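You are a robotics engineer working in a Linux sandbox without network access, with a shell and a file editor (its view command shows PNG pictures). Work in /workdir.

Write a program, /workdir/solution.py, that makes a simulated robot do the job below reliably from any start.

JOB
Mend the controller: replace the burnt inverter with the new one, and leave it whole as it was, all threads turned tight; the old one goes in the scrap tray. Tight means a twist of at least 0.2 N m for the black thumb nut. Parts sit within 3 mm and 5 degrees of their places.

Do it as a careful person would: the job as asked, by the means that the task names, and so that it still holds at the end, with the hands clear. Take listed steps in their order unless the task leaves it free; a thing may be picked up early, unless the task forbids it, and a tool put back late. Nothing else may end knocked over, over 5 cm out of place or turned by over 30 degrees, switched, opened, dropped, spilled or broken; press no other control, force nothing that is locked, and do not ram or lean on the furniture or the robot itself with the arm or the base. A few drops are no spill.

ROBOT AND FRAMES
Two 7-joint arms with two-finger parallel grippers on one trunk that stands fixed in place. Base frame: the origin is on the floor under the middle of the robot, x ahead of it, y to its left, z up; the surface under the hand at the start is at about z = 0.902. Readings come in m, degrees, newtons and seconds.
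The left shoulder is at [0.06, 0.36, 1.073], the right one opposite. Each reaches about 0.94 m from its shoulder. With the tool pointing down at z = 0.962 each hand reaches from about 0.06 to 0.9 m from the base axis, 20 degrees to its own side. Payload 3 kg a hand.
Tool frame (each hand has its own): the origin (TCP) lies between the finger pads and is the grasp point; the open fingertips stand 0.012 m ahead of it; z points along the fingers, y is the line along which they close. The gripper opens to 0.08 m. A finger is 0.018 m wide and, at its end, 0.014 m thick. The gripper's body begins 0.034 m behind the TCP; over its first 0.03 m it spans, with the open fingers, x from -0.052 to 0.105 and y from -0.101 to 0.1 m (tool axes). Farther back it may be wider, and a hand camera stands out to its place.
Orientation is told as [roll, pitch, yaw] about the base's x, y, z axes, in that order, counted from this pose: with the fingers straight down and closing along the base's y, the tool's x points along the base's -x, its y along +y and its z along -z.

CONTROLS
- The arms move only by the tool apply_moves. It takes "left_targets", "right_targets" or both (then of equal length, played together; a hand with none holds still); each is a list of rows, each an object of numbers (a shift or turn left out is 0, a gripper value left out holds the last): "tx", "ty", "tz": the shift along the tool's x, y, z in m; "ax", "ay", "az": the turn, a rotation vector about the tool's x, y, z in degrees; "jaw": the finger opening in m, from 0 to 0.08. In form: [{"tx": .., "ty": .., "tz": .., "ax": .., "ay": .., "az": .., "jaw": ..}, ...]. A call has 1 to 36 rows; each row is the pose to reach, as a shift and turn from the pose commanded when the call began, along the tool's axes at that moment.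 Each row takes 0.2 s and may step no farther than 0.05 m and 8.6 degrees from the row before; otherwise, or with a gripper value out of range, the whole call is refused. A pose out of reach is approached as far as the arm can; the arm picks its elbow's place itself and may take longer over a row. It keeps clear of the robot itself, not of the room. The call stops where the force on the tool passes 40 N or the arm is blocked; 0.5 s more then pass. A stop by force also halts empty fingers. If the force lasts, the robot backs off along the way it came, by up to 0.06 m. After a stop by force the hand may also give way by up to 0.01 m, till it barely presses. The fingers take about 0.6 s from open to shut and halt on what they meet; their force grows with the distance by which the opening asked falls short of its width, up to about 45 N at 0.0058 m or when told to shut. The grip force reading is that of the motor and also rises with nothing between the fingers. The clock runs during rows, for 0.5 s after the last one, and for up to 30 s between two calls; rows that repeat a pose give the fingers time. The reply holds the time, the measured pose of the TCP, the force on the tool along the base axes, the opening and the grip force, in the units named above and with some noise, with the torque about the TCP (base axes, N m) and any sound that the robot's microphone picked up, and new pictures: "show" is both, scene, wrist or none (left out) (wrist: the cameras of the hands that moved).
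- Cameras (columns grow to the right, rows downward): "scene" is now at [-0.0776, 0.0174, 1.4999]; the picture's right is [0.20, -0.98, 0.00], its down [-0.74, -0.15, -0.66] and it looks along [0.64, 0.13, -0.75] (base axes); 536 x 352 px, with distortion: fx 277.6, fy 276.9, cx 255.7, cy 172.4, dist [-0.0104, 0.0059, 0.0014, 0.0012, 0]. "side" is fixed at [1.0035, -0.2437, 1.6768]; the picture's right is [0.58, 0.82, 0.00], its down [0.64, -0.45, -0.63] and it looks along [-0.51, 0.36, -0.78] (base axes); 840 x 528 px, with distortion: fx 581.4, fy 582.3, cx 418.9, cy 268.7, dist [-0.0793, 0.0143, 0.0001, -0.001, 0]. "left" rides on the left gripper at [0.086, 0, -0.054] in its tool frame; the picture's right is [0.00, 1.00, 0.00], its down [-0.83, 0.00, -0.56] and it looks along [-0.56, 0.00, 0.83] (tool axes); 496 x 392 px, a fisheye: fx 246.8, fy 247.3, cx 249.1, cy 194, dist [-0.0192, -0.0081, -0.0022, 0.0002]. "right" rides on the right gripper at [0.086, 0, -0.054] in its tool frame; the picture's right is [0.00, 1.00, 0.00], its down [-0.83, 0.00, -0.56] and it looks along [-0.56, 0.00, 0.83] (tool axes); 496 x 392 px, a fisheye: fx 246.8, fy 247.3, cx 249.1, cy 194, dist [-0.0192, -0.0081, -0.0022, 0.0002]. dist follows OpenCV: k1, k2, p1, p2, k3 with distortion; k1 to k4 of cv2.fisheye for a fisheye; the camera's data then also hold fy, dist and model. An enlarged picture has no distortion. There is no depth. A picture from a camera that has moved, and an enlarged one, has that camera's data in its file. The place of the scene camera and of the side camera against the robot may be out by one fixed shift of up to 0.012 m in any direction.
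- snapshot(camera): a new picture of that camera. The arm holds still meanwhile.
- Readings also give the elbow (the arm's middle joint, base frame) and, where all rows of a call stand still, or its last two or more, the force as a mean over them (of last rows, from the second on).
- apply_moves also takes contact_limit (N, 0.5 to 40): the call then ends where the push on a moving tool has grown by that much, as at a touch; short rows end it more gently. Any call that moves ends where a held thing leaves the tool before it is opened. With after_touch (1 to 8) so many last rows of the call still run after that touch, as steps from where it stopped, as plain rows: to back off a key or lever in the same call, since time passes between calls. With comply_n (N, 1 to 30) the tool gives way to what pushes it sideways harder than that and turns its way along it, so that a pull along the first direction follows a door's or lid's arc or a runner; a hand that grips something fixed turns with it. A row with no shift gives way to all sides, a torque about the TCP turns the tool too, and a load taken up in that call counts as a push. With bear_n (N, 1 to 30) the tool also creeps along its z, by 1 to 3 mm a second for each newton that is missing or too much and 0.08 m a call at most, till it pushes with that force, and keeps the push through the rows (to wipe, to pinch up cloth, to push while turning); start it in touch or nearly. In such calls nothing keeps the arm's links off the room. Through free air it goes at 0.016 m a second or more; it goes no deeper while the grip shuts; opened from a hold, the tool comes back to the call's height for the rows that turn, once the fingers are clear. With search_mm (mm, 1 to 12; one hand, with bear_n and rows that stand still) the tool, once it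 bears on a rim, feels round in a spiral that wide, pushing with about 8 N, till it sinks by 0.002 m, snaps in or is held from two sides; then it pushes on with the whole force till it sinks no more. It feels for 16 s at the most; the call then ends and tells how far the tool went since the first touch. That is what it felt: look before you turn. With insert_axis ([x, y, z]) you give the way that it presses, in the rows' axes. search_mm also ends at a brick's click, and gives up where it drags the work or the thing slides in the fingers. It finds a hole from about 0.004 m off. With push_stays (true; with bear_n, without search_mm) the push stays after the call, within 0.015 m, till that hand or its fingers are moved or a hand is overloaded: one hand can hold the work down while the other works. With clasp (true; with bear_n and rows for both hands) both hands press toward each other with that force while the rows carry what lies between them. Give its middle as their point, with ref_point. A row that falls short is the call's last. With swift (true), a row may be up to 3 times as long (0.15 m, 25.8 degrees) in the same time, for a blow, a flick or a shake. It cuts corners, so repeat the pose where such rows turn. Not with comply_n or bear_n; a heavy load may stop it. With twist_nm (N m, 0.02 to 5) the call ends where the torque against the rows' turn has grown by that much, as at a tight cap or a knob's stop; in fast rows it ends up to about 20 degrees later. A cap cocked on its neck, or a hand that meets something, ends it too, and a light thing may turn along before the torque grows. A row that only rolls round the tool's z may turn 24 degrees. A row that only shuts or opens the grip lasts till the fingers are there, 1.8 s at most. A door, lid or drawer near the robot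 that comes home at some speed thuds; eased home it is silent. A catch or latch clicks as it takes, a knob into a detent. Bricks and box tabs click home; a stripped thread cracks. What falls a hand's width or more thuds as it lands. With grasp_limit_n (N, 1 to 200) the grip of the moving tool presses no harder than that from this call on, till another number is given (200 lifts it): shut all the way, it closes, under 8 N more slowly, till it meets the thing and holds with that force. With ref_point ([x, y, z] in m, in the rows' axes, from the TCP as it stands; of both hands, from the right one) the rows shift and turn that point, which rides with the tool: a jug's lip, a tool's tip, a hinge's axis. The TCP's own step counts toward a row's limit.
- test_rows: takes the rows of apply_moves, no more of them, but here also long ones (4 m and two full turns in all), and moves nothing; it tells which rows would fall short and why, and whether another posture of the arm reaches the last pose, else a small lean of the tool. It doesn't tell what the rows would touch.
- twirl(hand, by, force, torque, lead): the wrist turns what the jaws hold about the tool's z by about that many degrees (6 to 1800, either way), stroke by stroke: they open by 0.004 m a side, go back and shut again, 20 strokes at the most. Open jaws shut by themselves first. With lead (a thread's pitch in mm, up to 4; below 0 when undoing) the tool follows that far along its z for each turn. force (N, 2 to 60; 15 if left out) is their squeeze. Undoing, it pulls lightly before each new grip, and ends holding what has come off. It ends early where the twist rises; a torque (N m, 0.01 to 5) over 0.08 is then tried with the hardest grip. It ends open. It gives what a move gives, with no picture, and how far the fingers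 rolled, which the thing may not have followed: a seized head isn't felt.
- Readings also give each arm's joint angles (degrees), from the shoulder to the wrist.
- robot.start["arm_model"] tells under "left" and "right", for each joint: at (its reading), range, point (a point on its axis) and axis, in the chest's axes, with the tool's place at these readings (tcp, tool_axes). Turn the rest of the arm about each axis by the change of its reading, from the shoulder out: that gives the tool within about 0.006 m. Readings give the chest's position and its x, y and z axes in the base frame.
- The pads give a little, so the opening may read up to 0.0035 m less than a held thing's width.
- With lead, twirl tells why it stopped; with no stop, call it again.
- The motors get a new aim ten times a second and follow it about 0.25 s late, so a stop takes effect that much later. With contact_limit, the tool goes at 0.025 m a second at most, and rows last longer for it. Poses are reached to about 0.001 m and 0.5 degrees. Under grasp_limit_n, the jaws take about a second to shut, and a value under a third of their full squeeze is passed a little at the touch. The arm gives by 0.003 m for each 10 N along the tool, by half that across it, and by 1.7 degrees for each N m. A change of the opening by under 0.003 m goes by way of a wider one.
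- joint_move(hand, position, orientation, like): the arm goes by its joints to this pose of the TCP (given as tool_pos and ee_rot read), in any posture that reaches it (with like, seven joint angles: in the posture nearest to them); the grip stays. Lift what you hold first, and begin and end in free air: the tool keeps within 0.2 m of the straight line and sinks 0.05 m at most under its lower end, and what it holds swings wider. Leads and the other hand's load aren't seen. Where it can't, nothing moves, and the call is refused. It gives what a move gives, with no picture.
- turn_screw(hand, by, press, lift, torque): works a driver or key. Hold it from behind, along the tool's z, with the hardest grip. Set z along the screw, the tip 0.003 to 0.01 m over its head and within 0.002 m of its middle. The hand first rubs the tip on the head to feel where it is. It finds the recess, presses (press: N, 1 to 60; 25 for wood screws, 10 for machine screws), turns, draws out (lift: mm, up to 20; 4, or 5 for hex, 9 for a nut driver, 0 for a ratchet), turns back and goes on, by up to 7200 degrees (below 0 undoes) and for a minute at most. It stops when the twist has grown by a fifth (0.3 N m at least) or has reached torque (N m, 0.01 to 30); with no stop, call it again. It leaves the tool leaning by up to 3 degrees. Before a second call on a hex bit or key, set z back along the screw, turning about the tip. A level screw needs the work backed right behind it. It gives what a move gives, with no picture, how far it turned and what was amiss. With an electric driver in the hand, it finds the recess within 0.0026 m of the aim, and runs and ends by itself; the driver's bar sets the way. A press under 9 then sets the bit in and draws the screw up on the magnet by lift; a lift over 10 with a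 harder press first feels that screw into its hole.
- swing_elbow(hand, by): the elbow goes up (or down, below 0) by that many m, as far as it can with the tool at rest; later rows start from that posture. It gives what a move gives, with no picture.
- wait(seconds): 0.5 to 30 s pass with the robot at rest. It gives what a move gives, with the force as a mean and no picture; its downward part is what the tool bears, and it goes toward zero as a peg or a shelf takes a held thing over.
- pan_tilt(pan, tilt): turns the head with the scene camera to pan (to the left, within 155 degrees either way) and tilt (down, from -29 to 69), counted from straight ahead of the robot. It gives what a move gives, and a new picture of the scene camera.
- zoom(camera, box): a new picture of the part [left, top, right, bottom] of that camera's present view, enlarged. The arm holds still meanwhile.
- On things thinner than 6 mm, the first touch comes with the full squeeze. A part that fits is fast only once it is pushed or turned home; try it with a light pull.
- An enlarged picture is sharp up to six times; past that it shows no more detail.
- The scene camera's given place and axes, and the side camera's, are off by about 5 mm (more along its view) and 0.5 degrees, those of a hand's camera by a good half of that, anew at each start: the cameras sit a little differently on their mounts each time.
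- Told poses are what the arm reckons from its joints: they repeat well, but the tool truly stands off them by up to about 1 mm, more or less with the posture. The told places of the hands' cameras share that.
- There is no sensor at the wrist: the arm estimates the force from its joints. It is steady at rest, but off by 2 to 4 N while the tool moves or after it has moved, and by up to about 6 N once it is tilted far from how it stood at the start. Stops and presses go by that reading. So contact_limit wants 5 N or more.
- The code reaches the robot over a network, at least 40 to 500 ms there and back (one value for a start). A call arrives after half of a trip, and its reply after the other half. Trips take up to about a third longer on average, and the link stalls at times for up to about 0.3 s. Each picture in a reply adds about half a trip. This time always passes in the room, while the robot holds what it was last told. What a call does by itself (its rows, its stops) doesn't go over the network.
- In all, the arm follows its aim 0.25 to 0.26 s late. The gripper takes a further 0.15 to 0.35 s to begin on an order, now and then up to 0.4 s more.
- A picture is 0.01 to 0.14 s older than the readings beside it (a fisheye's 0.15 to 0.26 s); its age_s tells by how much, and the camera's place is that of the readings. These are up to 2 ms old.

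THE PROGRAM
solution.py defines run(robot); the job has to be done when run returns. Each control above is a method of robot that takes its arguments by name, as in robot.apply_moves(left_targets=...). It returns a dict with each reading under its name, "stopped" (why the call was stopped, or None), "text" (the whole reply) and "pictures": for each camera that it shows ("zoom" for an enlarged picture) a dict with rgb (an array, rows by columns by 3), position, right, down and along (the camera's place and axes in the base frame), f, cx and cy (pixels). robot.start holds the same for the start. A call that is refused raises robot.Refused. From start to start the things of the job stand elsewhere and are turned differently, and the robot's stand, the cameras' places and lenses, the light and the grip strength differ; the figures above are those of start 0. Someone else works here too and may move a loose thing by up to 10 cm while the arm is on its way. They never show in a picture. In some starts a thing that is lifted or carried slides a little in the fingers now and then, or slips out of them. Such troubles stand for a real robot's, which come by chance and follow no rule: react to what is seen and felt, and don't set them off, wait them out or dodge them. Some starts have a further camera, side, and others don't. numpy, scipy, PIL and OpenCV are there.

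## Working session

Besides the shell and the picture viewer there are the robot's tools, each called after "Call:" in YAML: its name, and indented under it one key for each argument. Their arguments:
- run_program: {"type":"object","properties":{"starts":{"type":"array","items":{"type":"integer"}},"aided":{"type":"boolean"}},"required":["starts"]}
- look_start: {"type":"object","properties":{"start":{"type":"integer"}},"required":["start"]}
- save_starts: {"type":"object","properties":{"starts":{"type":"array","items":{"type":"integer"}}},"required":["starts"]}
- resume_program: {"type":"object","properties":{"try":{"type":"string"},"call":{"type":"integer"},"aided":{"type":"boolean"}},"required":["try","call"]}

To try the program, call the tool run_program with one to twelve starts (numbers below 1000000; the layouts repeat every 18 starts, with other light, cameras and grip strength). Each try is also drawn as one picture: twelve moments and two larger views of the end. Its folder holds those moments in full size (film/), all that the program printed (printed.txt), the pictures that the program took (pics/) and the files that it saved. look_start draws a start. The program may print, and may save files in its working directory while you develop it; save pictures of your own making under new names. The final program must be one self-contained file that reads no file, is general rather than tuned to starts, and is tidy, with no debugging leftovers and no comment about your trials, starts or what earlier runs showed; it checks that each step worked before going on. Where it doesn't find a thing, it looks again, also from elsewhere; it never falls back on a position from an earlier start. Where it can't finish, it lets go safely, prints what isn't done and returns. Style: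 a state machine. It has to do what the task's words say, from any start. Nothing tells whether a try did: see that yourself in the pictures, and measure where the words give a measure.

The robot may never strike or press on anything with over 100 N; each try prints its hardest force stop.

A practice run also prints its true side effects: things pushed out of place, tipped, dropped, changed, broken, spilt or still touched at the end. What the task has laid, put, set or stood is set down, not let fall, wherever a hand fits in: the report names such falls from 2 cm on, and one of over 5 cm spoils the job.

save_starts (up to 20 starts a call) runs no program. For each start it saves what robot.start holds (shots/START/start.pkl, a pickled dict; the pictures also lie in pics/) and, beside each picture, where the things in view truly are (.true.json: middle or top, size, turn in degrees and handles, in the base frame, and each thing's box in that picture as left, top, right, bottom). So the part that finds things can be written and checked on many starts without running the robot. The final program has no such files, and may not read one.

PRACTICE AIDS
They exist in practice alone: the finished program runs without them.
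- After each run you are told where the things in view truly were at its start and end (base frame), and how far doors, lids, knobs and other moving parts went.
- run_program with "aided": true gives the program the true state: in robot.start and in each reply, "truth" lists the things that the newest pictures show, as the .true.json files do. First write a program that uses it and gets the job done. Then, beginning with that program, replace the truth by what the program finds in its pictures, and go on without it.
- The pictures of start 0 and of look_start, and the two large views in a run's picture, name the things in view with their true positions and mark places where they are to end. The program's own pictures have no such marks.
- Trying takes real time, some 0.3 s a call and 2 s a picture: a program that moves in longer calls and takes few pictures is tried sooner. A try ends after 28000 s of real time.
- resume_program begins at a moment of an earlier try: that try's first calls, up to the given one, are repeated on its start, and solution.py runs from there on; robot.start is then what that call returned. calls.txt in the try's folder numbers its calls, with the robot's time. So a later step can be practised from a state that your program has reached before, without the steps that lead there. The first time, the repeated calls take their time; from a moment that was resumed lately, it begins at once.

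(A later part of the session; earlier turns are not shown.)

```bash
cd /workdir && cat src/c1_see.py src/c2_bench.py
```

```text
# ---------------------------------------------------------------- pictures

def camera_frame(picture):
    frame = np.eye(4)
    frame[:3] = np.column_stack([picture[key] for key in ("right", "down", "along", "position")])
    return frame


class View:
    """A picture, its camera, the mat's colour in it, and the (shape, pose) pairs in the way."""

    def __init__(self, picture, frame, blockers=(), mat=None):
        self.frame, self.eye, self.blockers, self.mat = frame, frame[:3, 3], blockers, mat
        self.rgb = np.float32(picture["rgb"])
        self.size = np.array(self.rgb.shape[1::-1])
        self.focal = np.array([picture["f"], picture.get("fy", picture["f"])])
        self.centre = np.array([picture["cx"], picture["cy"]])
        self.fisheye = picture["dist"] if picture.get("model") == "fisheye" else None
        smooth = cv2.GaussianBlur(np.sqrt(self.rgb + 4), (0, 0), 1.4 if self.fisheye is None else 0.7)
        self.slopes = [cv2.Sobel(smooth, cv2.CV_32F, *order) for order in ((1, 0), (0, 1))]

    def colours(self):
        """A mask for each colour. Colours are judged against the mat's, which takes out the cast."""
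        smooth = cv2.GaussianBlur(self.rgb, (0, 0), 2 if self.fisheye is None else 0.8)
        red, green, blue = np.log((smooth + 4) / (self.mat + 4)).transpose(2, 0, 1)
        red, blue = red - green, blue - green
        masks = {"mat": (np.hypot(red, blue) < 0.16) & (red - blue < 0.12) & (abs(green + 0.2) < 0.65),
                 "black": (np.hypot(red - 0.15, blue + 0.08) < 0.14) & (red - blue > 0.1) & (green < 0.1),
                 "blue": (blue > 0.16) & (red < 0.1),
                 "red": (red > 0.55) & (blue > -0.35),
                 "green": (red < -0.15) & (blue < -0.2),
                 "brown": (red > 0.28) & (blue < -0.35 * red)}
        return {name: np.float32(mask) for name, mask in masks.items()}

    def coloured(self, colour, points):
        return sample(self.colours[colour], self.project(points))

    def project(self, points):
        """Pixels of points; those outside the lens' field land far off the picture."""
        local = place(inverse(self.frame), points)
        aside = length(local[..., :2]) + 1e-12
        angle = np.arctan2(aside, local[..., 2])
        if self.fisheye is None:
            radius = np.tan(angle)
        else:
            radius = angle * np.polyval([*self.fisheye[::-1], 1], angle ** 2)
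        radius = np.where(angle < 1.05, radius, 10)
        return local[..., :2] * (radius / aside)[..., None] * self.focal + self.centre

    def shows(self, points, margin=-0.3 * MM):
        pixels = self.project(points)
        shown = ((pixels > 2) & (pixels < self.size - 3)).all(axis=-1)
        for shape, frame in self.blockers:
            shown[shown] = ~shape.hides(frame, self.eye, points[shown], margin)
        return shown

    def edges(self, shape, frame):
        """The shape's edge points in sight, but for those on grazed faces, and the edges' normals."""
        points = place(frame, shape.points)
        keep = self.shows(points)
        across = np.linalg.svd([frame[:3, 3] - self.eye])[2][1:] * 0.16 * length(frame[:3, 3] - self.eye)
        for aside in (*across, *-across):
            keep[keep] = ~shape.hides(frame, self.eye + aside, points[keep], -0.15 * MM)
        along = self.project(place(frame, shape.points + MM * shape.tangents)) - self.project(points)
        normals = along[:, ::-1] * (1, -1) / (length(along)[:, None] + 1e-9)
        return shape.points[keep], normals[keep]

    def edge_profiles(self, pixels, normals, reach):
        """Strength (0 to 1) of the edges that cross each normal, pixel by pixel."""
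        spots = pixels[:, None] + np.arange(-reach, reach + 1)[:, None] * normals[:, None]
        slope_x, slope_y = (sample(slope, spots) for slope in self.slopes)
        x, y = normals.T[:, :, None, None]
        across, along = length(slope_x * x + slope_y * y), length(slope_x * y - slope_y * x)
        peak = across >= ndimage.maximum_filter1d(across, 3, axis=1)
        strength = np.maximum(across - 1.5 * along - 0.15, 0) * peak
        return strength / (strength + 0.6)


def sample(image, pixels):
    if pixels.ndim == 2:
        return sample(image, pixels[None])[0]
    return cv2.remap(image, np.float32(pixels), None, cv2.INTER_LINEAR)


def nudged(frame, change):
    """Shifts and turns a pose about its own origin, along the base's axes."""
    result = pose(turn=change[3:]) @ frame
    result[:3, 3] = frame[:3, 3] + change[:3]
    return result


class EdgeProbe:
    """A shape's edge points in one view, and how well the picture supports them when offset."""

    def __init__(self, shape, frame, view, spread):
        points, self.normals = view.edges(shape, frame)
        self.view, self.pixels, self.count = view, view.project(place(frame, points)), len(points)
        moved = [view.project(place(nudged(frame, change), points)) for change in np.diag(spread) / 100]
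        self.rates = 100 * ((moved - self.pixels) * self.normals).sum(axis=-1)
        self.table = None

    def tabulate(self, basis):
        sway = np.minimum(length((basis @ self.rates).T), 80)
        width = max(1.0, np.median(sway) / 6)
        peaks = self.view.edge_profiles(self.pixels, self.normals, int(2.5 * sway.max() + 3 * width))
        bell = -0.5 * (np.arange(-int(3 * width), int(3 * width) + 1) / width) ** 2
        self.table = np.exp(ndimage.grey_dilation(np.log(peaks + 1e-4), structure=bell[None]))

    def support(self, changes):
        span = self.table.shape[1]
        spot = np.clip(np.float32(changes @ self.rates) + span // 2, 0, span - 1.01)
        index, part = spot.astype(int) + np.arange(self.count) * span, spot % 1
        return (self.table.take(index) * (1 - part) + self.table.take(index + 1) * part).sum(axis=-1)


def fit_edges(shape, guess, views, spread, stages=(1, 0.25, 0.08, 0.025)):
    """The pose near a guess where the shape's edges match the pictures, and the share that do.

    The spread tells how far off the guess may be: three shifts in mm, three turns in degrees.
    Each stage is a random search, narrower than the last in what the pictures can tell apart.
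    """
    spread = np.multiply(spread, [MM, MM, MM, 1, 1, 1])
    dice = np.random.default_rng(0)
    found, match = np.zeros(6), 0.0
    for stage in stages:
        probes = [EdgeProbe(shape, nudged(guess, found * spread), view, spread) for view in views]
        probes = [probe for probe in probes if probe.count > 15]
        if not probes:
            return guess, 0.0
        count = sum(probe.count for probe in probes)
        rates = np.hstack([probe.rates / np.mean(length(probe.rates.T)) for probe in probes])
        effects, ways = np.linalg.eigh(rates @ rates.T / count)
        basis = (ways * stage / np.sqrt(np.maximum(effects, stage ** 2))).T * (spread > 0)
        for probe in probes:
            probe.tabulate(basis)
        best = np.zeros((1, 6))
        for scatter in (1, 0.5, 0.3, 0.15, 0.08):
            parents = best[dice.integers(len(best), size=500)]
            tries = np.vstack([best, parents + scatter * dice.normal(size=parents.shape) @ basis])
            shares = sum(probe.support(tries) for probe in probes) / count
            order = np.argsort(0.004 * length(found + tries) ** 2 - shares)
            best, match = tries[order[:25]], shares[order[0]]
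        found = found + best[0]
        match *= min(1.0, count / (0.15 * len(shape.points)))       # a glimpse proves little
    return nudged(guess, found * spread), match


def likeness(kind, frame, match, views):
    """The share of matching edges, less if the parts in sight lack their colours."""
    shares = [0.5] * 10
    for view, prism in itertools.product(views, kind.prisms):
        points = place(frame, 0.85 * prism.skin + 0.15 * prism.corners.mean(axis=0))
        points = points[view.shows(points) & ~kind.hides(frame, view.eye, points, 0.8 * MM, but=prism)]
        if prism.colour and len(points):
            shares.extend(view.coloured(prism.colour, points))
    return match * min(1.0, 0.2 + 1.6 * np.mean(shares))


def around(frame, radius):
    """A pose, and six more on a level ring round it."""
    return [frame] + [shifted(frame, (*offset, 0)) for offset in disc(2 * radius, sides=6)]


def best_fit(kind, guesses, views, spread):
    """The best pose that any of the guesses leads to, and its likeness."""
    def ranked(starts, **effort):
        fits = [fit_edges(kind, start, views, spread, **effort) for start in starts]
        fits = [(frame, likeness(kind, frame, match, views)) for frame, match in fits]
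        return sorted(fits, key=lambda fit: -fit[1])

    if len(guesses) > 4:
        guesses = [frame for frame, _ in ranked(guesses, stages=(1, 0.25))[:4]]
    return ranked(guesses)[0]


def label_patch(view, module):
    """The lettering on a module's top, seen square on."""
    x, y = np.mgrid[-5:5:51j, -16.5:16.5:166j]
    points = place(module, np.dstack([x, y, np.full_like(x, 21)]) * MM)
    return sample(view.rgb, view.project(points)).mean(axis=-1)


def reads_same_way(patch, other):
    same, opposite = (cv2.matchTemplate(patch, np.ascontiguousarray(turned[8:-8, 6:-6]), cv2.TM_CCOEFF_NORMED).max()
                      for turned in (other, other[::-1, ::-1]))
    return same >= opposite


# ---------------------------------------------------------------- the bench

class Thing:
    """A thing lies loose or sits in a seat of its carrier. While held or lost, it has no known pose."""

    def __init__(self, name, kind, carrier=None, seat=None):
        self.name, self.kind, self.carrier, self.seat = name, kind, carrier, seat
        self.seated, self.loose_pose, self.last_poses = seat is not None, None, []

    @property
    def known(self):
        return self.carrier.known if self.seated else self.loose_pose is not None

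    @property
    def home(self):
        return self.carrier.pose @ self.seat

    @property
    def pose(self):
        if not self.known:
            raise Trouble(f"the {self.name} is not to be seen")
        return self.home if self.seated else self.loose_pose

    @pose.setter
    def pose(self, frame):
        if self.seated:
            self.carrier.pose = frame @ inverse(self.seat)
        else:
            self.loose_pose = frame

    def forget(self):
        if self.known:
            self.last_poses = [self.pose]
            (self.carrier if self.seated else self).loose_pose = None

    @property
    def at(self):
        return self.pose[:3, 3]

    def resting(self, rest, on, yaw):
        return level(on, yaw) @ self.seat if self.seated else self.kind.resting(rest, on, yaw)

    def unseat(self):
        self.loose_pose, self.seated = self.pose, False


class Bench:
    """What is known of the bench: where the things are, where it is bare, and other clutter."""

    HEIGHT = 0.902
    CELL = 5 * MM

    def __init__(self, things):
        self.things = things
        x, y = np.mgrid[0.35:1.1:self.CELL, -0.6:0.6:self.CELL]
        self.grid = np.dstack([x, y, np.full_like(x, self.HEIGHT)])
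        self.bare = self.top = np.zeros(x.shape, bool)
        self.clutter = np.zeros((0, 3))

    def solids(self, but=()):
        return [(thing.kind, thing.pose) for thing in self.things if thing.known and thing not in but]

    def look_up(self, layer, points):
        cells = np.rint((points - self.grid[0, 0])[..., :2] / self.CELL).astype(int)
        return layer[tuple(np.moveaxis(np.clip(cells, 0, np.subtract(layer.shape, 1)), -1, 0))]

    def mat_colour(self, view):
        """The commonest colour of the surface under a camera."""
        under = self.grid[length((self.grid - view.eye - view.frame[:3, 2] * 0.4)[..., :2]) < 0.2]
        colours = sample(view.rgb, view.project(under[view.shows(under, 5 * MM)]))
        tint = np.log(colours[:, 2] + 4) - np.log(colours[:, 0] + 4)
        low, high = np.percentile(tint, (45, 75))
        return np.median(colours[(tint >= low) & (tint <= high)], axis=0)

    def chart(self, views):
        """Maps the bare mat. Clutter is what stands before no mat and is no known thing."""
        shown = [view.shows(self.grid, 4 * MM) for view in views]
        mats = [seen & (sample(cv2.erode(view.colours["mat"], np.ones((3, 3))), view.project(self.grid)) > 0.5)
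                for view, seen in zip(views, shown)]
        patches, _ = ndimage.label(ndimage.binary_opening(np.any(mats, axis=0), iterations=2))
        top = np.zeros(patches.shape, np.uint8)
        if patches.any():
            largest = np.argwhere(patches == np.bincount(patches[patches > 0]).argmax())
            cv2.fillConvexPoly(top, cv2.convexHull(np.int32(largest[:, ::-1])), 1)
        self.top = top > 0
        self.bare = self.top & (ndimage.uniform_filter(np.float32(np.any(mats, axis=0)), 3) > 0.7)
        odd = []
        for view, seen, mat in zip(views, shown, mats):
            cells = seen & ~mat & ndimage.binary_erosion(self.top, iterations=3)
            for kind, frame in self.solids():
                cells[cells] = ~kind.hides(frame, view.eye, self.grid[cells], 10 * MM)
            odd.append(ndimage.binary_opening(cells, np.ones((2, 2))))
        clutter = []
        for rise in np.arange(5, 90, 10) * MM:
            points = self.grid[self.top] + UP * rise
            behind = [view.eye + (points - view.eye) / (1 - rise / (view.eye[2] - self.HEIGHT)) for view in views]
            empty = np.any([self.look_up(*pair) for pair in zip(mats, behind)], axis=0)
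            votes, sights = (np.sum([self.look_up(*pair) for pair in zip(layers, behind)], axis=0)
                             for layers in (odd, shown))
            clutter.append(points[~empty & (votes > np.maximum(sights / 2, 1))])
        self.clutter = np.vstack(clutter)

    def relief(self, but=()):
        """The grid's points, raised onto the known things."""
        points = self.grid.copy()
        for kind, frame in self.solids(but):
            skin = place(frame, kind.skin)
            cells = self.look_up(np.arange(self.top.size).reshape(self.top.shape), skin)
            np.maximum.at(points.reshape(-1, 3)[:, 2], cells, skin[:, 2])
        return points

    def sightings(self, thing, views, count):
        """The likeliest points for a thing to lie on, judged by patches of its colour and size."""
        ground = self.relief(but=[thing])
        points = ground + thing.resting(np.eye(4), 0 * UP, 0)[:3, 3] * 0.7
        size = 0.45 * thing.kind.radius / self.CELL
        votes, sights = 0, 0
        for view in views:
            seen = view.shows(points, 4 * MM) & self.top
            for kind, frame in self.solids(but=[thing]):
                seen[seen] = ~kind.hides(frame, view.eye, points[seen], 0)
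            votes, sights = votes + seen * view.coloured(thing.kind.colour, points), sights + seen
        share = votes / np.maximum(sights, 2)
        merit = ndimage.gaussian_filter(share, size) - ndimage.gaussian_filter(share, 2.5 * size)
        peaks = (merit == ndimage.maximum_filter(merit, int(2 * size) + 3)) & (merit > 0.03) & self.top
        return ground[peaks][np.argsort(-merit[peaks])[:count]]

    def leaves_room(self, tool, opening, but=(), beside=()):
        """Whether a hand at this pose clears the bench, what is on it, and further solids."""
        hand = hand_shape(round(opening / MM))
        lowest = place(tool, hand.corners)[:, 2].min()
        if lowest < self.HEIGHT + MM:
            return False
        clouds = [(place(frame, shape.skin), 3 * MM) for shape, frame in self.solids(but)]
        clouds += [(place(frame, shape.skin), 12 * MM) for shape, frame in beside] + [(self.clutter, 3 * MM)]
        for points, gap in clouds:
            points = points[(points[:, 2] > lowest - gap) & (length(points - tool[:3, 3]) < 0.28)]
            if len(points) and hand.distance(tool, points).min() < gap:
                return False
        return True

    def free_places(self, thing, rests, arms, near, shun=(), spacing=0.0):
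        """Yields, spot by spot and the best first, the poses in which a thing could be set down."""
        free = self.bare & (self.relief(but=[thing])[..., 2] <= self.HEIGHT)
        room, inland = (ndimage.distance_transform_edt(np.pad(layer, 1))[1:-1, 1:-1] * self.CELL
                        for layer in (free, self.top))
        cost = (length((self.grid - near)[..., :2]) + 8 * np.maximum(0, 0.055 - room)
                + 4 * np.maximum(0, 0.09 - inland))
        for point in shun:
            cost += 5 * np.maximum(0, 0.09 + thing.kind.radius - length((self.grid - point)[..., :2]))
        handy = np.any([length((self.grid - arm.shoulder)[..., :2]) < 0.8 for arm in arms], axis=0)
        usable = (handy & (room > 15 * MM + abs(thing.kind.corners).max(axis=0).min()))[::2, ::2]
        turns = [thing.kind.resting(rest, 0 * UP, yaw) for rest in rests for yaw in range(0, 360, 30)]
        outlines = np.array([place(turn, thing.kind.skin[::3]) for turn in turns])
        offered = np.zeros((0, 3))
        for margin in (22 * MM, 12 * MM):
            for spot in self.grid[::2, ::2][usable][np.argsort(cost[::2, ::2][usable])]:
                gaps = self.look_up(room, outlines + spot).min(axis=1)
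                if gaps.max() >= margin and (length(offered - spot) >= spacing).all():
                    offered = np.vstack([offered, spot])
                    yield [shifted(turn, spot) for turn, gap in zip(turns, gaps) if gap >= margin]
```

```bash
cd /workdir && cat src/d_arm.py
```

```text
# ---------------------------------------------------------------- the arms

FULL_GRIP = 200
PLAY = 13 * MM      # the fingers come and go this much wider than the thing
STILL = np.zeros(6)


def row(step, **jaw):
    return dict(zip(("tx", "ty", "tz", "ax", "ay", "az"), map(float, step)), **jaw)


def rolls(start, end):
    """Angles, a row apart, for a roll about the tool's axis."""
    return np.linspace(start, end, int(np.ceil(abs(end - start) / 24)) + 1)[1:]


class Link:
    """The robot, with its latest readings."""

    def __init__(self, robot):
        self.robot, self.readings = robot, dict(robot.start)

    def call(self, control, **arguments):
        try:
            reply = getattr(self.robot, control)(**arguments)
        except self.robot.Refused as refusal:
            raise Trouble(f"{control} was refused: {refusal}") from refusal
        self.readings.update(reply)
        return reply


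class Arm:
    UPPER, FORE = 0.327, 0.393      # from the elbow to the shoulder and to the wrist
    CRANK = np.radians(12)          # the forearm's axis passes outside the elbow
    STRETCH = 0.705        # shoulder to wrist, with the elbow still a little bent
    WRIST_BACK = 0.207     # the wrist lies this far behind the TCP ...
    WRIST_ASIDE = 0.088    # ... and this far off the tool's axis
    GAP = 0.19             # the least distance between the two arms' skeletons
    ROLL = 150             # usable roll to each side of the last joint's middle
    GIVE = np.array([0.15, 0.15, 0.3]) * MM             # for each newton, along the tool's axes
    FREE_AIR = Bench.HEIGHT + (STUD_TOP + 14) * MM      # hands and loads travel above this

    def __init__(self, link, name):
        self.link, self.name = link, name
        self.side = 1 if name == "left" else -1
        model, picture = link.readings["arm_model"][name], link.readings["pictures"][name]
        self.shoulder = np.add(link.readings["chest position"], model["point"][0])
        self.roll_middle = np.mean(model["range"][6])
        self.parking = tool_pose((0.48, self.side * 0.36, Bench.HEIGHT + 0.32), -45 * self.side)
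        self.lens = View(picture, inverse(self.pose) @ camera_frame(picture))
        self.mount, self.mount_match, self.mat = self.lens.frame, 0.0, None
        self.load = self.load_pose = self.load_width = None

    # readings

    def read(self, what):
        return np.array(self.link.readings[f"{self.name}_{what}"], float)

    @property
    def pose(self):
        turn = Rotation.from_euler("xyz", self.read("ee_rot"), degrees=True)
        return pose(self.read("tool_pos"), turn.as_rotvec(degrees=True)) @ FINGERS_DOWN

    @property
    def width(self):
        return float(self.read("width"))

    def solids(self, tool):
        """The hand and its load with the tool at a pose."""
        load = [(self.load.kind, tool @ self.load_pose)] if self.load else []
        return [(hand_shape(round(self.width / MM)), tool), *load]

    def force(self):
        """The mean force at rest."""
        self.link.call("wait", seconds=0.8)
        return self.read("wrist_force")

    def twist(self):
        """The mean torque about the vertical, at rest."""
        return np.mean([self.link.call("wait", seconds=0.5)[f"{self.name}_moment"][2] for _ in range(5)])

    # reach

    def hub(self, tool):
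        """From the shoulder to where the wrist joins the tool's axis."""
        return tool[:3, 3] - self.WRIST_BACK * tool[:3, 2] - self.shoulder

    def stretch(self, tool):
        hub = self.hub(tool)
        along = hub @ tool[:3, 2]
        return np.hypot(length(hub - along * tool[:3, 2]) - self.WRIST_ASIDE, along)

    def forearm(self, tool):
        """Where the forearm ends and where it points, with the elbow up."""
        hub, axis = self.hub(tool), tool[:3, 2]
        way = unit(hub * (1, 1, 0)) - 0.2 * UP
        for _ in range(2):
            wrist = hub - self.WRIST_ASIDE * unit(way - (way @ axis) * axis)
            span, line = length(wrist), unit(wrist)
            bend = self.CRANK + np.arccos(min(1, (span ** 2 + self.FORE ** 2 - self.UPPER ** 2) / (2 * span * self.FORE)))
            way = np.cos(bend) * line - np.sin(bend) * unit(UP - line[2] * line)
        return self.shoulder + wrist, way

    def skeleton(self, tool):
        """Points along the middle of the forearm and the wrist."""
        (wrist, way), hub = self.forearm(tool), self.shoulder + self.hub(tool)
        return np.vstack([np.linspace(wrist - self.FORE * way, wrist, 9), np.linspace(wrist, hub, 3),
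                          np.linspace(hub - 0.04 * tool[:3, 2], hub + 0.06 * tool[:3, 2], 3)])

    def gap_to(self, other, tool):
        return distance.cdist(self.skeleton(tool), other.skeleton(other.pose)).min()

    def roll(self, tool):
        """The tool's roll from the middle of its range, counted like a yaw."""
        return wrap(heading(-self.forearm(tool)[1] @ tool[:3, :3]) - self.side * self.roll_middle)

    def middle_yaw(self, at):
        return heading(at - self.shoulder) + self.side * self.roll_middle

    def viewpoint(self, at):
        """An easy pose from which the camera looks outward at a point."""
        way = (at - self.shoulder) * (1, 1, 0)
        return tool_pose(at - unit(way) * max(0.0, length(way) - 0.72), heading(way) - self.side * 150, 0)

    def raised(self, tool, hang=0.0):
        """The pose straight above, where the hand and a load hanging so far under the TCP are free."""
        hang = max(hang, -(hand_shape(80).corners @ tool[2, :3]).min())
        return shifted(tool, UP * max(0.0, self.FREE_AIR + hang - tool[2, 3]))

    def strain(self, tool, hang=0.0):
        """How awkward a pose is, together with the lift from it; infinite if it is out of reach."""
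        lean = np.degrees(np.arccos(np.clip(-tool[2, 2], -1, 1)))
        if lean > 65 or not 0.33 < (stretch := self.stretch(self.raised(tool, hang))) < self.STRETCH:
            return np.inf
        roll, straight = abs(self.roll(tool)), self.forearm(tool)[1] @ tool[:3, 2]
        if roll > self.ROLL or straight > 0.93:
            return np.inf
        return lean / 40 + 15 * max(0.0, stretch - 0.65) + 0.6 * (roll / self.ROLL) ** 4 + 2 * max(0.0, straight - 0.7)

    # moves

    def play(self, rows, **options):
        """Plays rows and tells whether they ended at a touch."""
        stopped = self.link.call("apply_moves", **{f"{self.name}_targets": rows}, **options)["stopped"]
        if self.load and self.width < self.load_width - 6 * MM:
            name, self.load = self.load.name, None
            raise Trouble(f"the {name} slipped out of the fingers")
        if stopped and "contact_limit" not in options:
            raise Trouble(stopped)
        return bool(stopped)

    def jaws(self, width, force=FULL_GRIP):
        self.play([row(STILL, jaw=float(min(width, 0.08)))], grasp_limit_n=force)

    def path(self, goals, step):
        """Poses, a row apart, through the goals; the roll goes the way that the joint allows."""
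        start = self.pose
        roll = self.side * (self.read("joint angles")[6] - self.roll_middle)
        for goal in goals:
            (tilt0, yaw0), (tilt1, yaw1) = (tilt_and_yaw(end @ FINGERS_DOWN) for end in (start, goal))
            sweep = self.roll(goal) - roll + heading(self.hub(goal)) - heading(self.hub(start))
            sweep += wrap(yaw1 - yaw0 - sweep)
            if abs(wrap(sweep)) < 20 and apart(start, goal) < 0.03:
                sweep = wrap(sweep)
            else:
                roll = self.roll(goal)
            shift = goal[:3, 3] - start[:3, 3]
            count = int(max(length(shift) / step, np.hypot(sweep, length(tilt1 - tilt0)) / 6.5)) + 1
            for part in np.arange(1, count + 1) / count:
                yield (pose(start[:3, 3] + part * shift, tilt0 + part * (tilt1 - tilt0))
                       @ tool_pose((0, 0, 0), yaw0 + part * sweep))
            start = goal

    def move(self, *goals, step=0.03, touch=None):
        """Moves through the goals. With touch (N), tells whether the tool met something."""
        options = {"contact_limit": touch} if touch else {}
        todo = [*self.path(goals, step), goals[-1], goals[-1]]
        while todo:
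            origin, rows = inverse(self.pose), []
            while todo and len(rows) < 36 and angle_between(self.pose, todo[0]) < 175:
                change = origin @ todo.pop(0)
                rows.append(row([*change[:3, 3], *turn_of(change)]))
            if self.play(rows, **options):
                return True
        return False

    def settle(self, goal, within=0.4 * MM):
        for _ in range(3):
            if length((self.pose - goal)[:3, 3]) > within or angle_between(self.pose, goal) > 0.5:
                self.move(goal)

    def hang(self, tool):
        if not self.load:
            return 0.0
        frame = tool @ self.load_pose
        return tool[2, 3] - frame[2, 3] + self.load.kind.hang(frame)

    def rise(self):
        goal = self.raised(self.pose, self.hang(self.pose))
        if goal[2, 3] - self.pose[2, 3] > 3 * MM:
            self.move(goal, step=0.012)

    def travel(self, tool):
        """Goes through the free air to the pose above this one."""
        self.rise()
        self.lift_elbow()
        goal = self.raised(tool, self.hang(tool))
        way = [self.raised(between, self.hang(between)) for between in self.path([goal], 0.028)]
        self.move(*way)
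        if length((self.pose - goal)[:3, 3]) > 6 * MM or angle_between(self.pose, goal) > 4:
            raise Trouble(f"the {self.name} arm falls short of its goal")

    def lower(self, *goals):
        if self.move(*goals, step=5 * MM, touch=7):
            raise Trouble(f"the {self.name} hand met something on its way down")

    def push_down(self, goal, within, newtons):
        """Pushes the load down to nearly a goal, rubbing it in a small circle where it catches."""
        for radius in (0.7 * MM, 1.3 * MM, None):
            self.move(shifted(goal, -UP * (2 * MM + newtons * self.GIVE[2])), step=1.5 * MM, touch=newtons)
            height = self.pose[2, 3] - goal[2, 3]
            if height < within or not radius:
                return height < within
            circle = around(shifted(goal, UP * (height - 1.5 * MM)), radius)
            self.move(*circle, *circle[1::-1], step=0.5 * MM)

    def press(self, newtons, unloaded):
        """Bears straight down on what the fingers hold; gives the shift that this took."""
        total = np.zeros(3)
        for _ in range(3):
            missing = newtons * UP - (self.force() - unloaded)
            if length(missing) < 3.5 or length(total) > 10 * MM:
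                break
            shift = -self.GIVE * (missing @ self.pose[:3, :3])
            self.play([row([*shift * part, 0, 0, 0]) for part in (0.33, 0.67, 1)])
            total += self.pose[:3, :3] @ shift
        return total

    def ease_off(self, shift):
        self.play([row([*-shift @ self.pose[:3, :3] * part, 0, 0, 0]) for part in (0.5, 1)])

    def seize(self, thing, grip):
        self.jaws(0)
        if abs(self.width + MM - grip.width) > 3 * MM:
            raise Trouble(f"the fingers did not close on the {thing.name}")
        self.load, self.load_pose, self.load_width = thing, inverse(grip.frame), self.width
        thing.unseat()
        thing.forget()

    def let_go(self):
        """Opens a little and draws the fingers out."""
        if self.load:
            self.load.pose, self.load = self.pose @ self.load_pose, None
        self.jaws(self.width + PLAY)
        back = self.pose @ pose((0, 0, -20 * MM))
        self.move(back, self.raised(back), step=0.012)

    def lift_elbow(self):
        """Long rolls make the elbow sink to the side; the plans count on it being up."""
        sideways = unit(np.cross(self.forearm(self.pose)[0] - self.shoulder, UP))
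        if abs((self.read("elbow") - self.shoulder) @ sideways) > 0.06:
            with contextlib.suppress(Trouble):
                self.link.call("swing_elbow", hand=self.name, by=0.2)

    def park(self):
        """Goes out of the other arm's way."""
        if apart(self.pose, self.parking) > 0.01:
            self.rise()
            self.move(self.parking, step=0.045)

    # the hand's camera

    def snapshot(self):
        picture = self.link.call("snapshot", camera=self.name)["pictures"][self.name]
        return View(picture, self.pose @ self.mount, self.solids(self.pose), self.mat)

    def enlarged(self, centre, radius):
        """An enlarged picture of a ball given in tool axes, or None if it is out of the picture."""
        pixel, size = self.lens.project(centre), self.lens.size
        if not self.lens.shows(centre):
            return None
        half = np.clip(self.lens.focal[0] * radius / length(centre - self.lens.eye), 35, 150)
        pixel = np.clip(pixel, half, size - half)
        box = [int(side) for side in (*pixel - half, *pixel + half)]
        return self.link.call("zoom", camera=self.name, box=box)["pictures"]["zoom"]

    def zoom(self, centre, radius, blockers):
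        """A list with an enlarged view of a ball, empty if that is out of the picture."""
        picture = self.enlarged(place(inverse(self.pose), centre), radius)
        blockers = self.solids(self.pose) + blockers
        return [View(picture, self.pose @ self.mount, blockers, self.mat)] if picture else []

    def calibrate(self):
        """Finds how the camera sits on the hand from where it sees the open fingertips."""
        if self.mount_match > 0.65:
            return
        tips = [np.array([0, side * (self.width / 2 + 7 * MM), 0]) for side in (1, -1)]
        views = [View(self.enlarged(tip, 20 * MM), self.lens.frame) for tip in tips]
        error, match = fit_edges(finger_shape(self.width), np.eye(4), views, (2.8, 2.8, 2.8, 0.12, 0.12, 0.12))
        if match > self.mount_match:
            self.mount, self.mount_match = inverse(error) @ self.lens.frame, match

    def measure_load(self, least_likeness):
        """Finds how the load sits in the fingers now; tells whether it was seen that well."""
        kind = self.load.kind
        picture = self.enlarged(np.array([max(0.0, kind.radius - 0.05), 0, 5 * MM]), kind.radius + 6 * MM)
        views = [View(picture, self.mount, self.solids(np.eye(4))[:1], self.mat)]
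        swing = np.degrees(MM / kind.radius)
        spread = (2, 0.4, 2, 0.5, 1.5 * swing, 8 if kind is NUT else 0.5)
        slides = [pose((x * MM, 0, z * MM), (0, turn * swing, 0)) @ self.load_pose
                  for x, z, turn in ((0, 0, 0), (0, 5, 0), (4, 2, 0), (-4, 2, 0), (0, 2, 5), (0, 2, -5))]
        frame, alike = best_fit(kind, slides, views, spread)
        if alike >= least_likeness:
            self.load_pose = frame
        return alike >= least_likeness
```

```bash
cd /workdir && cat src/e_work.py
```

```text
# ---------------------------------------------------------------- finding and moving things

Plan = collections.namedtuple("Plan", "cost arm grip goal")


def opening_for(grip):
    return min(0.08, grip.width + PLAY)


def joined(starts, ends):
    """The easiest of the end plans whose arm and grip a start plan shares, or None."""
    costs = {(plan.arm, id(plan.grip)): plan.cost for plan in starts}
    plans = [plan._replace(cost=plan.cost + costs[key]) for plan in ends if (key := (plan.arm, id(plan.grip))) in costs]
    return min(plans, key=lambda plan: plan.cost, default=None)


class Planner:
    """Chooses the arm and the grip with which one thing gets from pose to pose."""

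    def __init__(self, bench, thing, choices):
        self.bench, self.thing, self.choices, self.checked = bench, thing, list(choices), {}

    def strain(self, arm, grip, frame):
        tool = frame @ grip.frame
        return arm.strain(tool, tool[2, 3] - frame[2, 3] + self.thing.kind.hang(frame))

    def has_room(self, grip, frame):
        key = (id(grip), frame.tobytes())
        if key not in self.checked:
            self.checked[key] = self.bench.leaves_room(frame @ grip.frame, opening_for(grip), [self.thing])
        return self.checked[key]

    def holds(self, frame):
        """The ways to hold the thing at a pose, the easiest first."""
        plans = [Plan(grip.cost + self.strain(arm, grip, frame), arm, grip, frame) for arm, grip in self.choices]
        return sorted((plan for plan in plans if plan.cost < np.inf and self.has_room(plan.grip, frame)),
                      key=lambda plan: plan.cost)

    def carry(self, holds, goals):
        """The easiest of the holds that also works at one of the goals, or None."""
        plans = [Plan(cost + self.strain(arm, grip, goal) + angle_between(start, goal) / 300, arm, grip, goal)
                 for cost, arm, grip, start in holds for goal in goals]
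        plans = sorted((plan for plan in plans if plan.cost < np.inf), key=lambda plan: plan.cost)
        return next((plan for plan in plans if self.has_room(plan.grip, plan.goal)), None)

    def detour(self, holds, goals):
        """A plan that sets the thing down on the way to a grip that suits a goal, or None."""
        kind, near = self.thing.kind, np.array([0.6, self.thing.at[1] / 2, 0])
        last_holds = [plan for goal in goals[:4] for plan in self.holds(goal)]
        for rests, regrips in ((kind.rests[:1], 1), (kind.rests, 3)):
            places = self.bench.free_places(self.thing, rests, {plan.arm for plan in holds}, near, spacing=0.06)
            for poses in itertools.islice(places, 8):
                stops, onward = [self.holds(stop) for stop in poses], last_holds
                for _ in range(regrips):
                    onward = [plan._replace(cost=plan.cost + way_on.cost) for stop in stops
                              if (way_on := joined(stop, onward)) for plan in stop]
                    if plan := joined(holds, onward):
                        return plan
        return self.aside(holds, kind.rests, near)

    def aside(self, holds, rests, near, shun=()):
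        """A plan that sets the thing down on a bare spot, or None."""
        holds = [plan for plan in holds if any((rest @ plan.grip.frame)[2, 2] < -0.45 for rest in rests)][:24]
        places = self.bench.free_places(self.thing, rests, {plan.arm for plan in holds}, near, shun)
        return next(filter(None, (self.carry(holds, poses) for poses in places)), None) if holds else None


class Worker:
    """Looks for things, takes them and sets them down."""

    LOOKOUTS = [((0.76, 0.21, 0.30), -125, 15), ((0.56, 0.26, 0.32), -80, 10),      # for the left hand
                ((0.70, 0.17, 0.22), -90, 5), ((0.58, 0.20, 0.22), -10, 25), ((0.80, 0.20, 0.22), -170, 30)]

    def __init__(self, robot, things):
        link = Link(robot)
        self.arms = [Arm(link, "left"), Arm(link, "right")]
        self.bench = Bench(things)
        self.lettering = None

    def other(self, arm):
        return self.arms[arm is self.arms[0]]

    def handiest(self, at):
        return min(self.arms, key=lambda arm: length(at - arm.shoulder))

    def survey(self, needed, also=()):
        """Charts the bench from above, and finds the things anew, from more places if need be."""
        views, missing = [], [*needed, *also]
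        for (x, y, z), yaw, lean in self.LOOKOUTS:
            for arm in self.arms:
                if arm.width < 0.075:
                    arm.jaws(0.08)
                arm.travel(tool_pose((x, arm.side * y, Bench.HEIGHT + z), arm.side * yaw, lean))
                arm.calibrate()
                views.append(arm.snapshot())
                arm.mat = views[-1].mat = self.bench.mat_colour(views[-1])
            if len(views) > 2:
                self.bench.chart(views)
                for thing in missing:
                    thing.forget()
                missing = [thing for thing in missing if not self.confirm(thing)]
                missing = [thing for thing in missing if not self.find(thing, views)]
                if not set(missing) & set(needed):
                    break
        self.bench.chart(views)

    def far_views(self, thing, centre):
        blockers = self.bench.solids(but=[thing])
        return [view for arm in self.arms for view in arm.zoom(centre, thing.kind.radius + 25 * MM, blockers)]

    def confirm(self, thing):
        """Looks whether a thing is where it was last known, or back on its seat."""
        may_be_home = thing.seat is not None and thing.carrier.known
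        return any(self.refit(thing, [guess], self.far_views(thing, guess[:3, 3]), 5)
                   for guess in thing.last_poses + ([thing.home] if may_be_home else []))

    def find(self, thing, views):
        """Looks for a thing all over the bench. Its ends look alike, so the lesser turn is assumed."""
        for spot in self.bench.sightings(thing, views, 6):
            guesses = [thing.resting(rest, spot, yaw) for rest in thing.kind.rests for yaw in range(0, 180, 20)]
            if self.refit(thing, guesses, self.far_views(thing, guesses[0][:3, 3]), 8):
                for last in thing.last_poses:
                    thing.pose = min(thing.pose, thing.pose @ HALF_TURN, key=functools.partial(angle_between, last))
                return True
        return False

    def refit(self, thing, guesses, views, doubt):
        """Takes the thing's pose from the views if they show it within some mm of a guess."""
        kind = thing.kind
        swing = np.degrees(MM / kind.radius)
        if len(guesses) == 1:
            guesses = around(guesses[0], 2.5 * doubt * MM)
        frame, alike = best_fit(kind, guesses, views, (doubt, doubt, 2, 0, 0, min(12, doubt * swing)))
        if not thing.seated and kind.grips:
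            tilted, more_alike = best_fit(kind, [frame], views, (3, 3, 5, 3 * swing, 3 * swing, 2 * swing))
            if more_alike > 1.25 * alike:
                frame, alike = tilted, more_alike
        taken = any(shape.radius == kind.radius and length((other - frame)[:3, 3]) < 10 * MM
                    for shape, other in self.bench.solids(but=[thing]))
        if alike < kind.likeness or taken:
            return False
        thing.pose = shifted(frame, UP * max(0.0, Bench.HEIGHT - 1.5 * MM + kind.hang(frame) - frame[2, 3]))
        return True

    def close_views(self, arm, tool, centre, radius, but):
        """Views of a ball from two places; the hand ends above the given pose."""
        hover = arm.raised(tool, arm.hang(tool) + 10 * MM)
        other = self.other(arm)
        asides = [shifted(hover, level((0, 0, 0), way)[:3, :3] @ (0.07, 0, 0.02)) for way in range(0, 360, 30)]
        asides.sort(key=lambda aside: length(((aside @ arm.mount)[:3, 3] - centre)[:2]))
        asides = (aside for aside in asides
                  if arm.strain(aside) < np.inf and arm.gap_to(other, aside) > Arm.GAP + 0.02
                  and self.bench.leaves_room(aside, arm.width, beside=other.solids(other.pose)))
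        views = []
        for stop in (*itertools.islice(asides, 1), hover):
            arm.travel(stop)
            views += arm.zoom(centre, radius, self.bench.solids(but))
        return views

    def locate(self, arm, thing, tool):
        """Measures a thing's pose closely; the hand ends above the given pose."""
        views = self.close_views(arm, tool, thing.at, thing.kind.radius + 10 * MM, [thing])
        if not self.refit(thing, [thing.pose], views, 3):
            raise Trouble(f"the {thing.name} is not where it was")
        if thing.kind is MODULE and not thing.seated and thing.pose[2, 2] > 0.7:
            if not reads_same_way(label_patch(views[0], thing.pose), self.lettering):
                thing.pose = thing.pose @ HALF_TURN
        return views

    def reach_round(self, arm, tool, opening):
        """Brings the open fingers from above to a grasp pose."""
        if abs(arm.width - opening) > 3 * MM:
            arm.jaws(opening)
        before = tool @ pose((0, 0, -20 * MM))
        arm.travel(before)
        arm.lower(before, tool)
        arm.settle(tool)

    def plan_take(self, thing, arms, goals, shun):
        """A plan for one of these arms, and whether it leads straight to a goal."""
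        planner = Planner(self.bench, thing, itertools.product(self.arms, thing.kind.grips))
        holds = [plan for plan in planner.holds(thing.pose) if plan.arm in arms]
        plan = planner.carry(holds, goals) if goals else planner.aside(holds, thing.kind.rests[:1], thing.at, shun)
        return (plan, True) if plan else (planner.detour(holds, goals) if holds else None, False)

    def take(self, thing, goals=(), shun=()):
        """Grips a thing in a way that suits one of the goals, or a bare spot; gives the arm and the goal.

        Where no grip suits both ends, the thing is set down and gripped anew on the way.
        """
        for _ in range(6):
            plan, _ = self.plan_take(thing, self.arms, goals, shun)
            arm = plan.arm if plan else self.handiest(thing.at)
            self.other(arm).park()
            self.locate(arm, thing, thing.pose @ plan.grip.frame if plan else arm.viewpoint(thing.at))
            plan, direct = self.plan_take(thing, [arm], goals, shun)
            if plan:
                self.reach_round(arm, thing.pose @ plan.grip.frame, opening_for(plan.grip))
                arm.seize(thing, plan.grip)
                if direct:
                    return arm, plan.goal
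                self.set_down(arm, plan.goal)
        raise Trouble(f"the {thing.name} cannot be gripped as it must be")

    def set_down(self, arm, goal):
        arm.travel(goal @ inverse(arm.load_pose))
        arm.measure_load(arm.load.kind.likeness)
        tool = goal @ inverse(arm.load_pose)
        arm.lower(shifted(tool, UP * 7 * MM))
        arm.move(shifted(tool, -UP * 4 * MM), step=MM, touch=5)
        arm.let_go()

    def put_aside(self, arm, shun=()):
        """Sets the load down on a bare spot, upright if the grip allows."""
        thing, frame = arm.load, arm.pose @ arm.load_pose
        holds = [Plan(0, arm, Grip(inverse(arm.load_pose), arm.width, 0), frame)]
        planner = Planner(self.bench, thing, [])
        near = frame[:3, 3] + 0.15 * (arm.shoulder - frame[:3, 3])
        plan = (planner.aside(holds, thing.kind.rests[:1], near, shun)
                or planner.aside(holds, thing.kind.rests, near, shun))
        if not plan:
            raise Trouble(f"there is no room to set the {thing.name} down")
        self.set_down(arm, plan.goal)
        self.locate(arm, thing, arm.pose)
```

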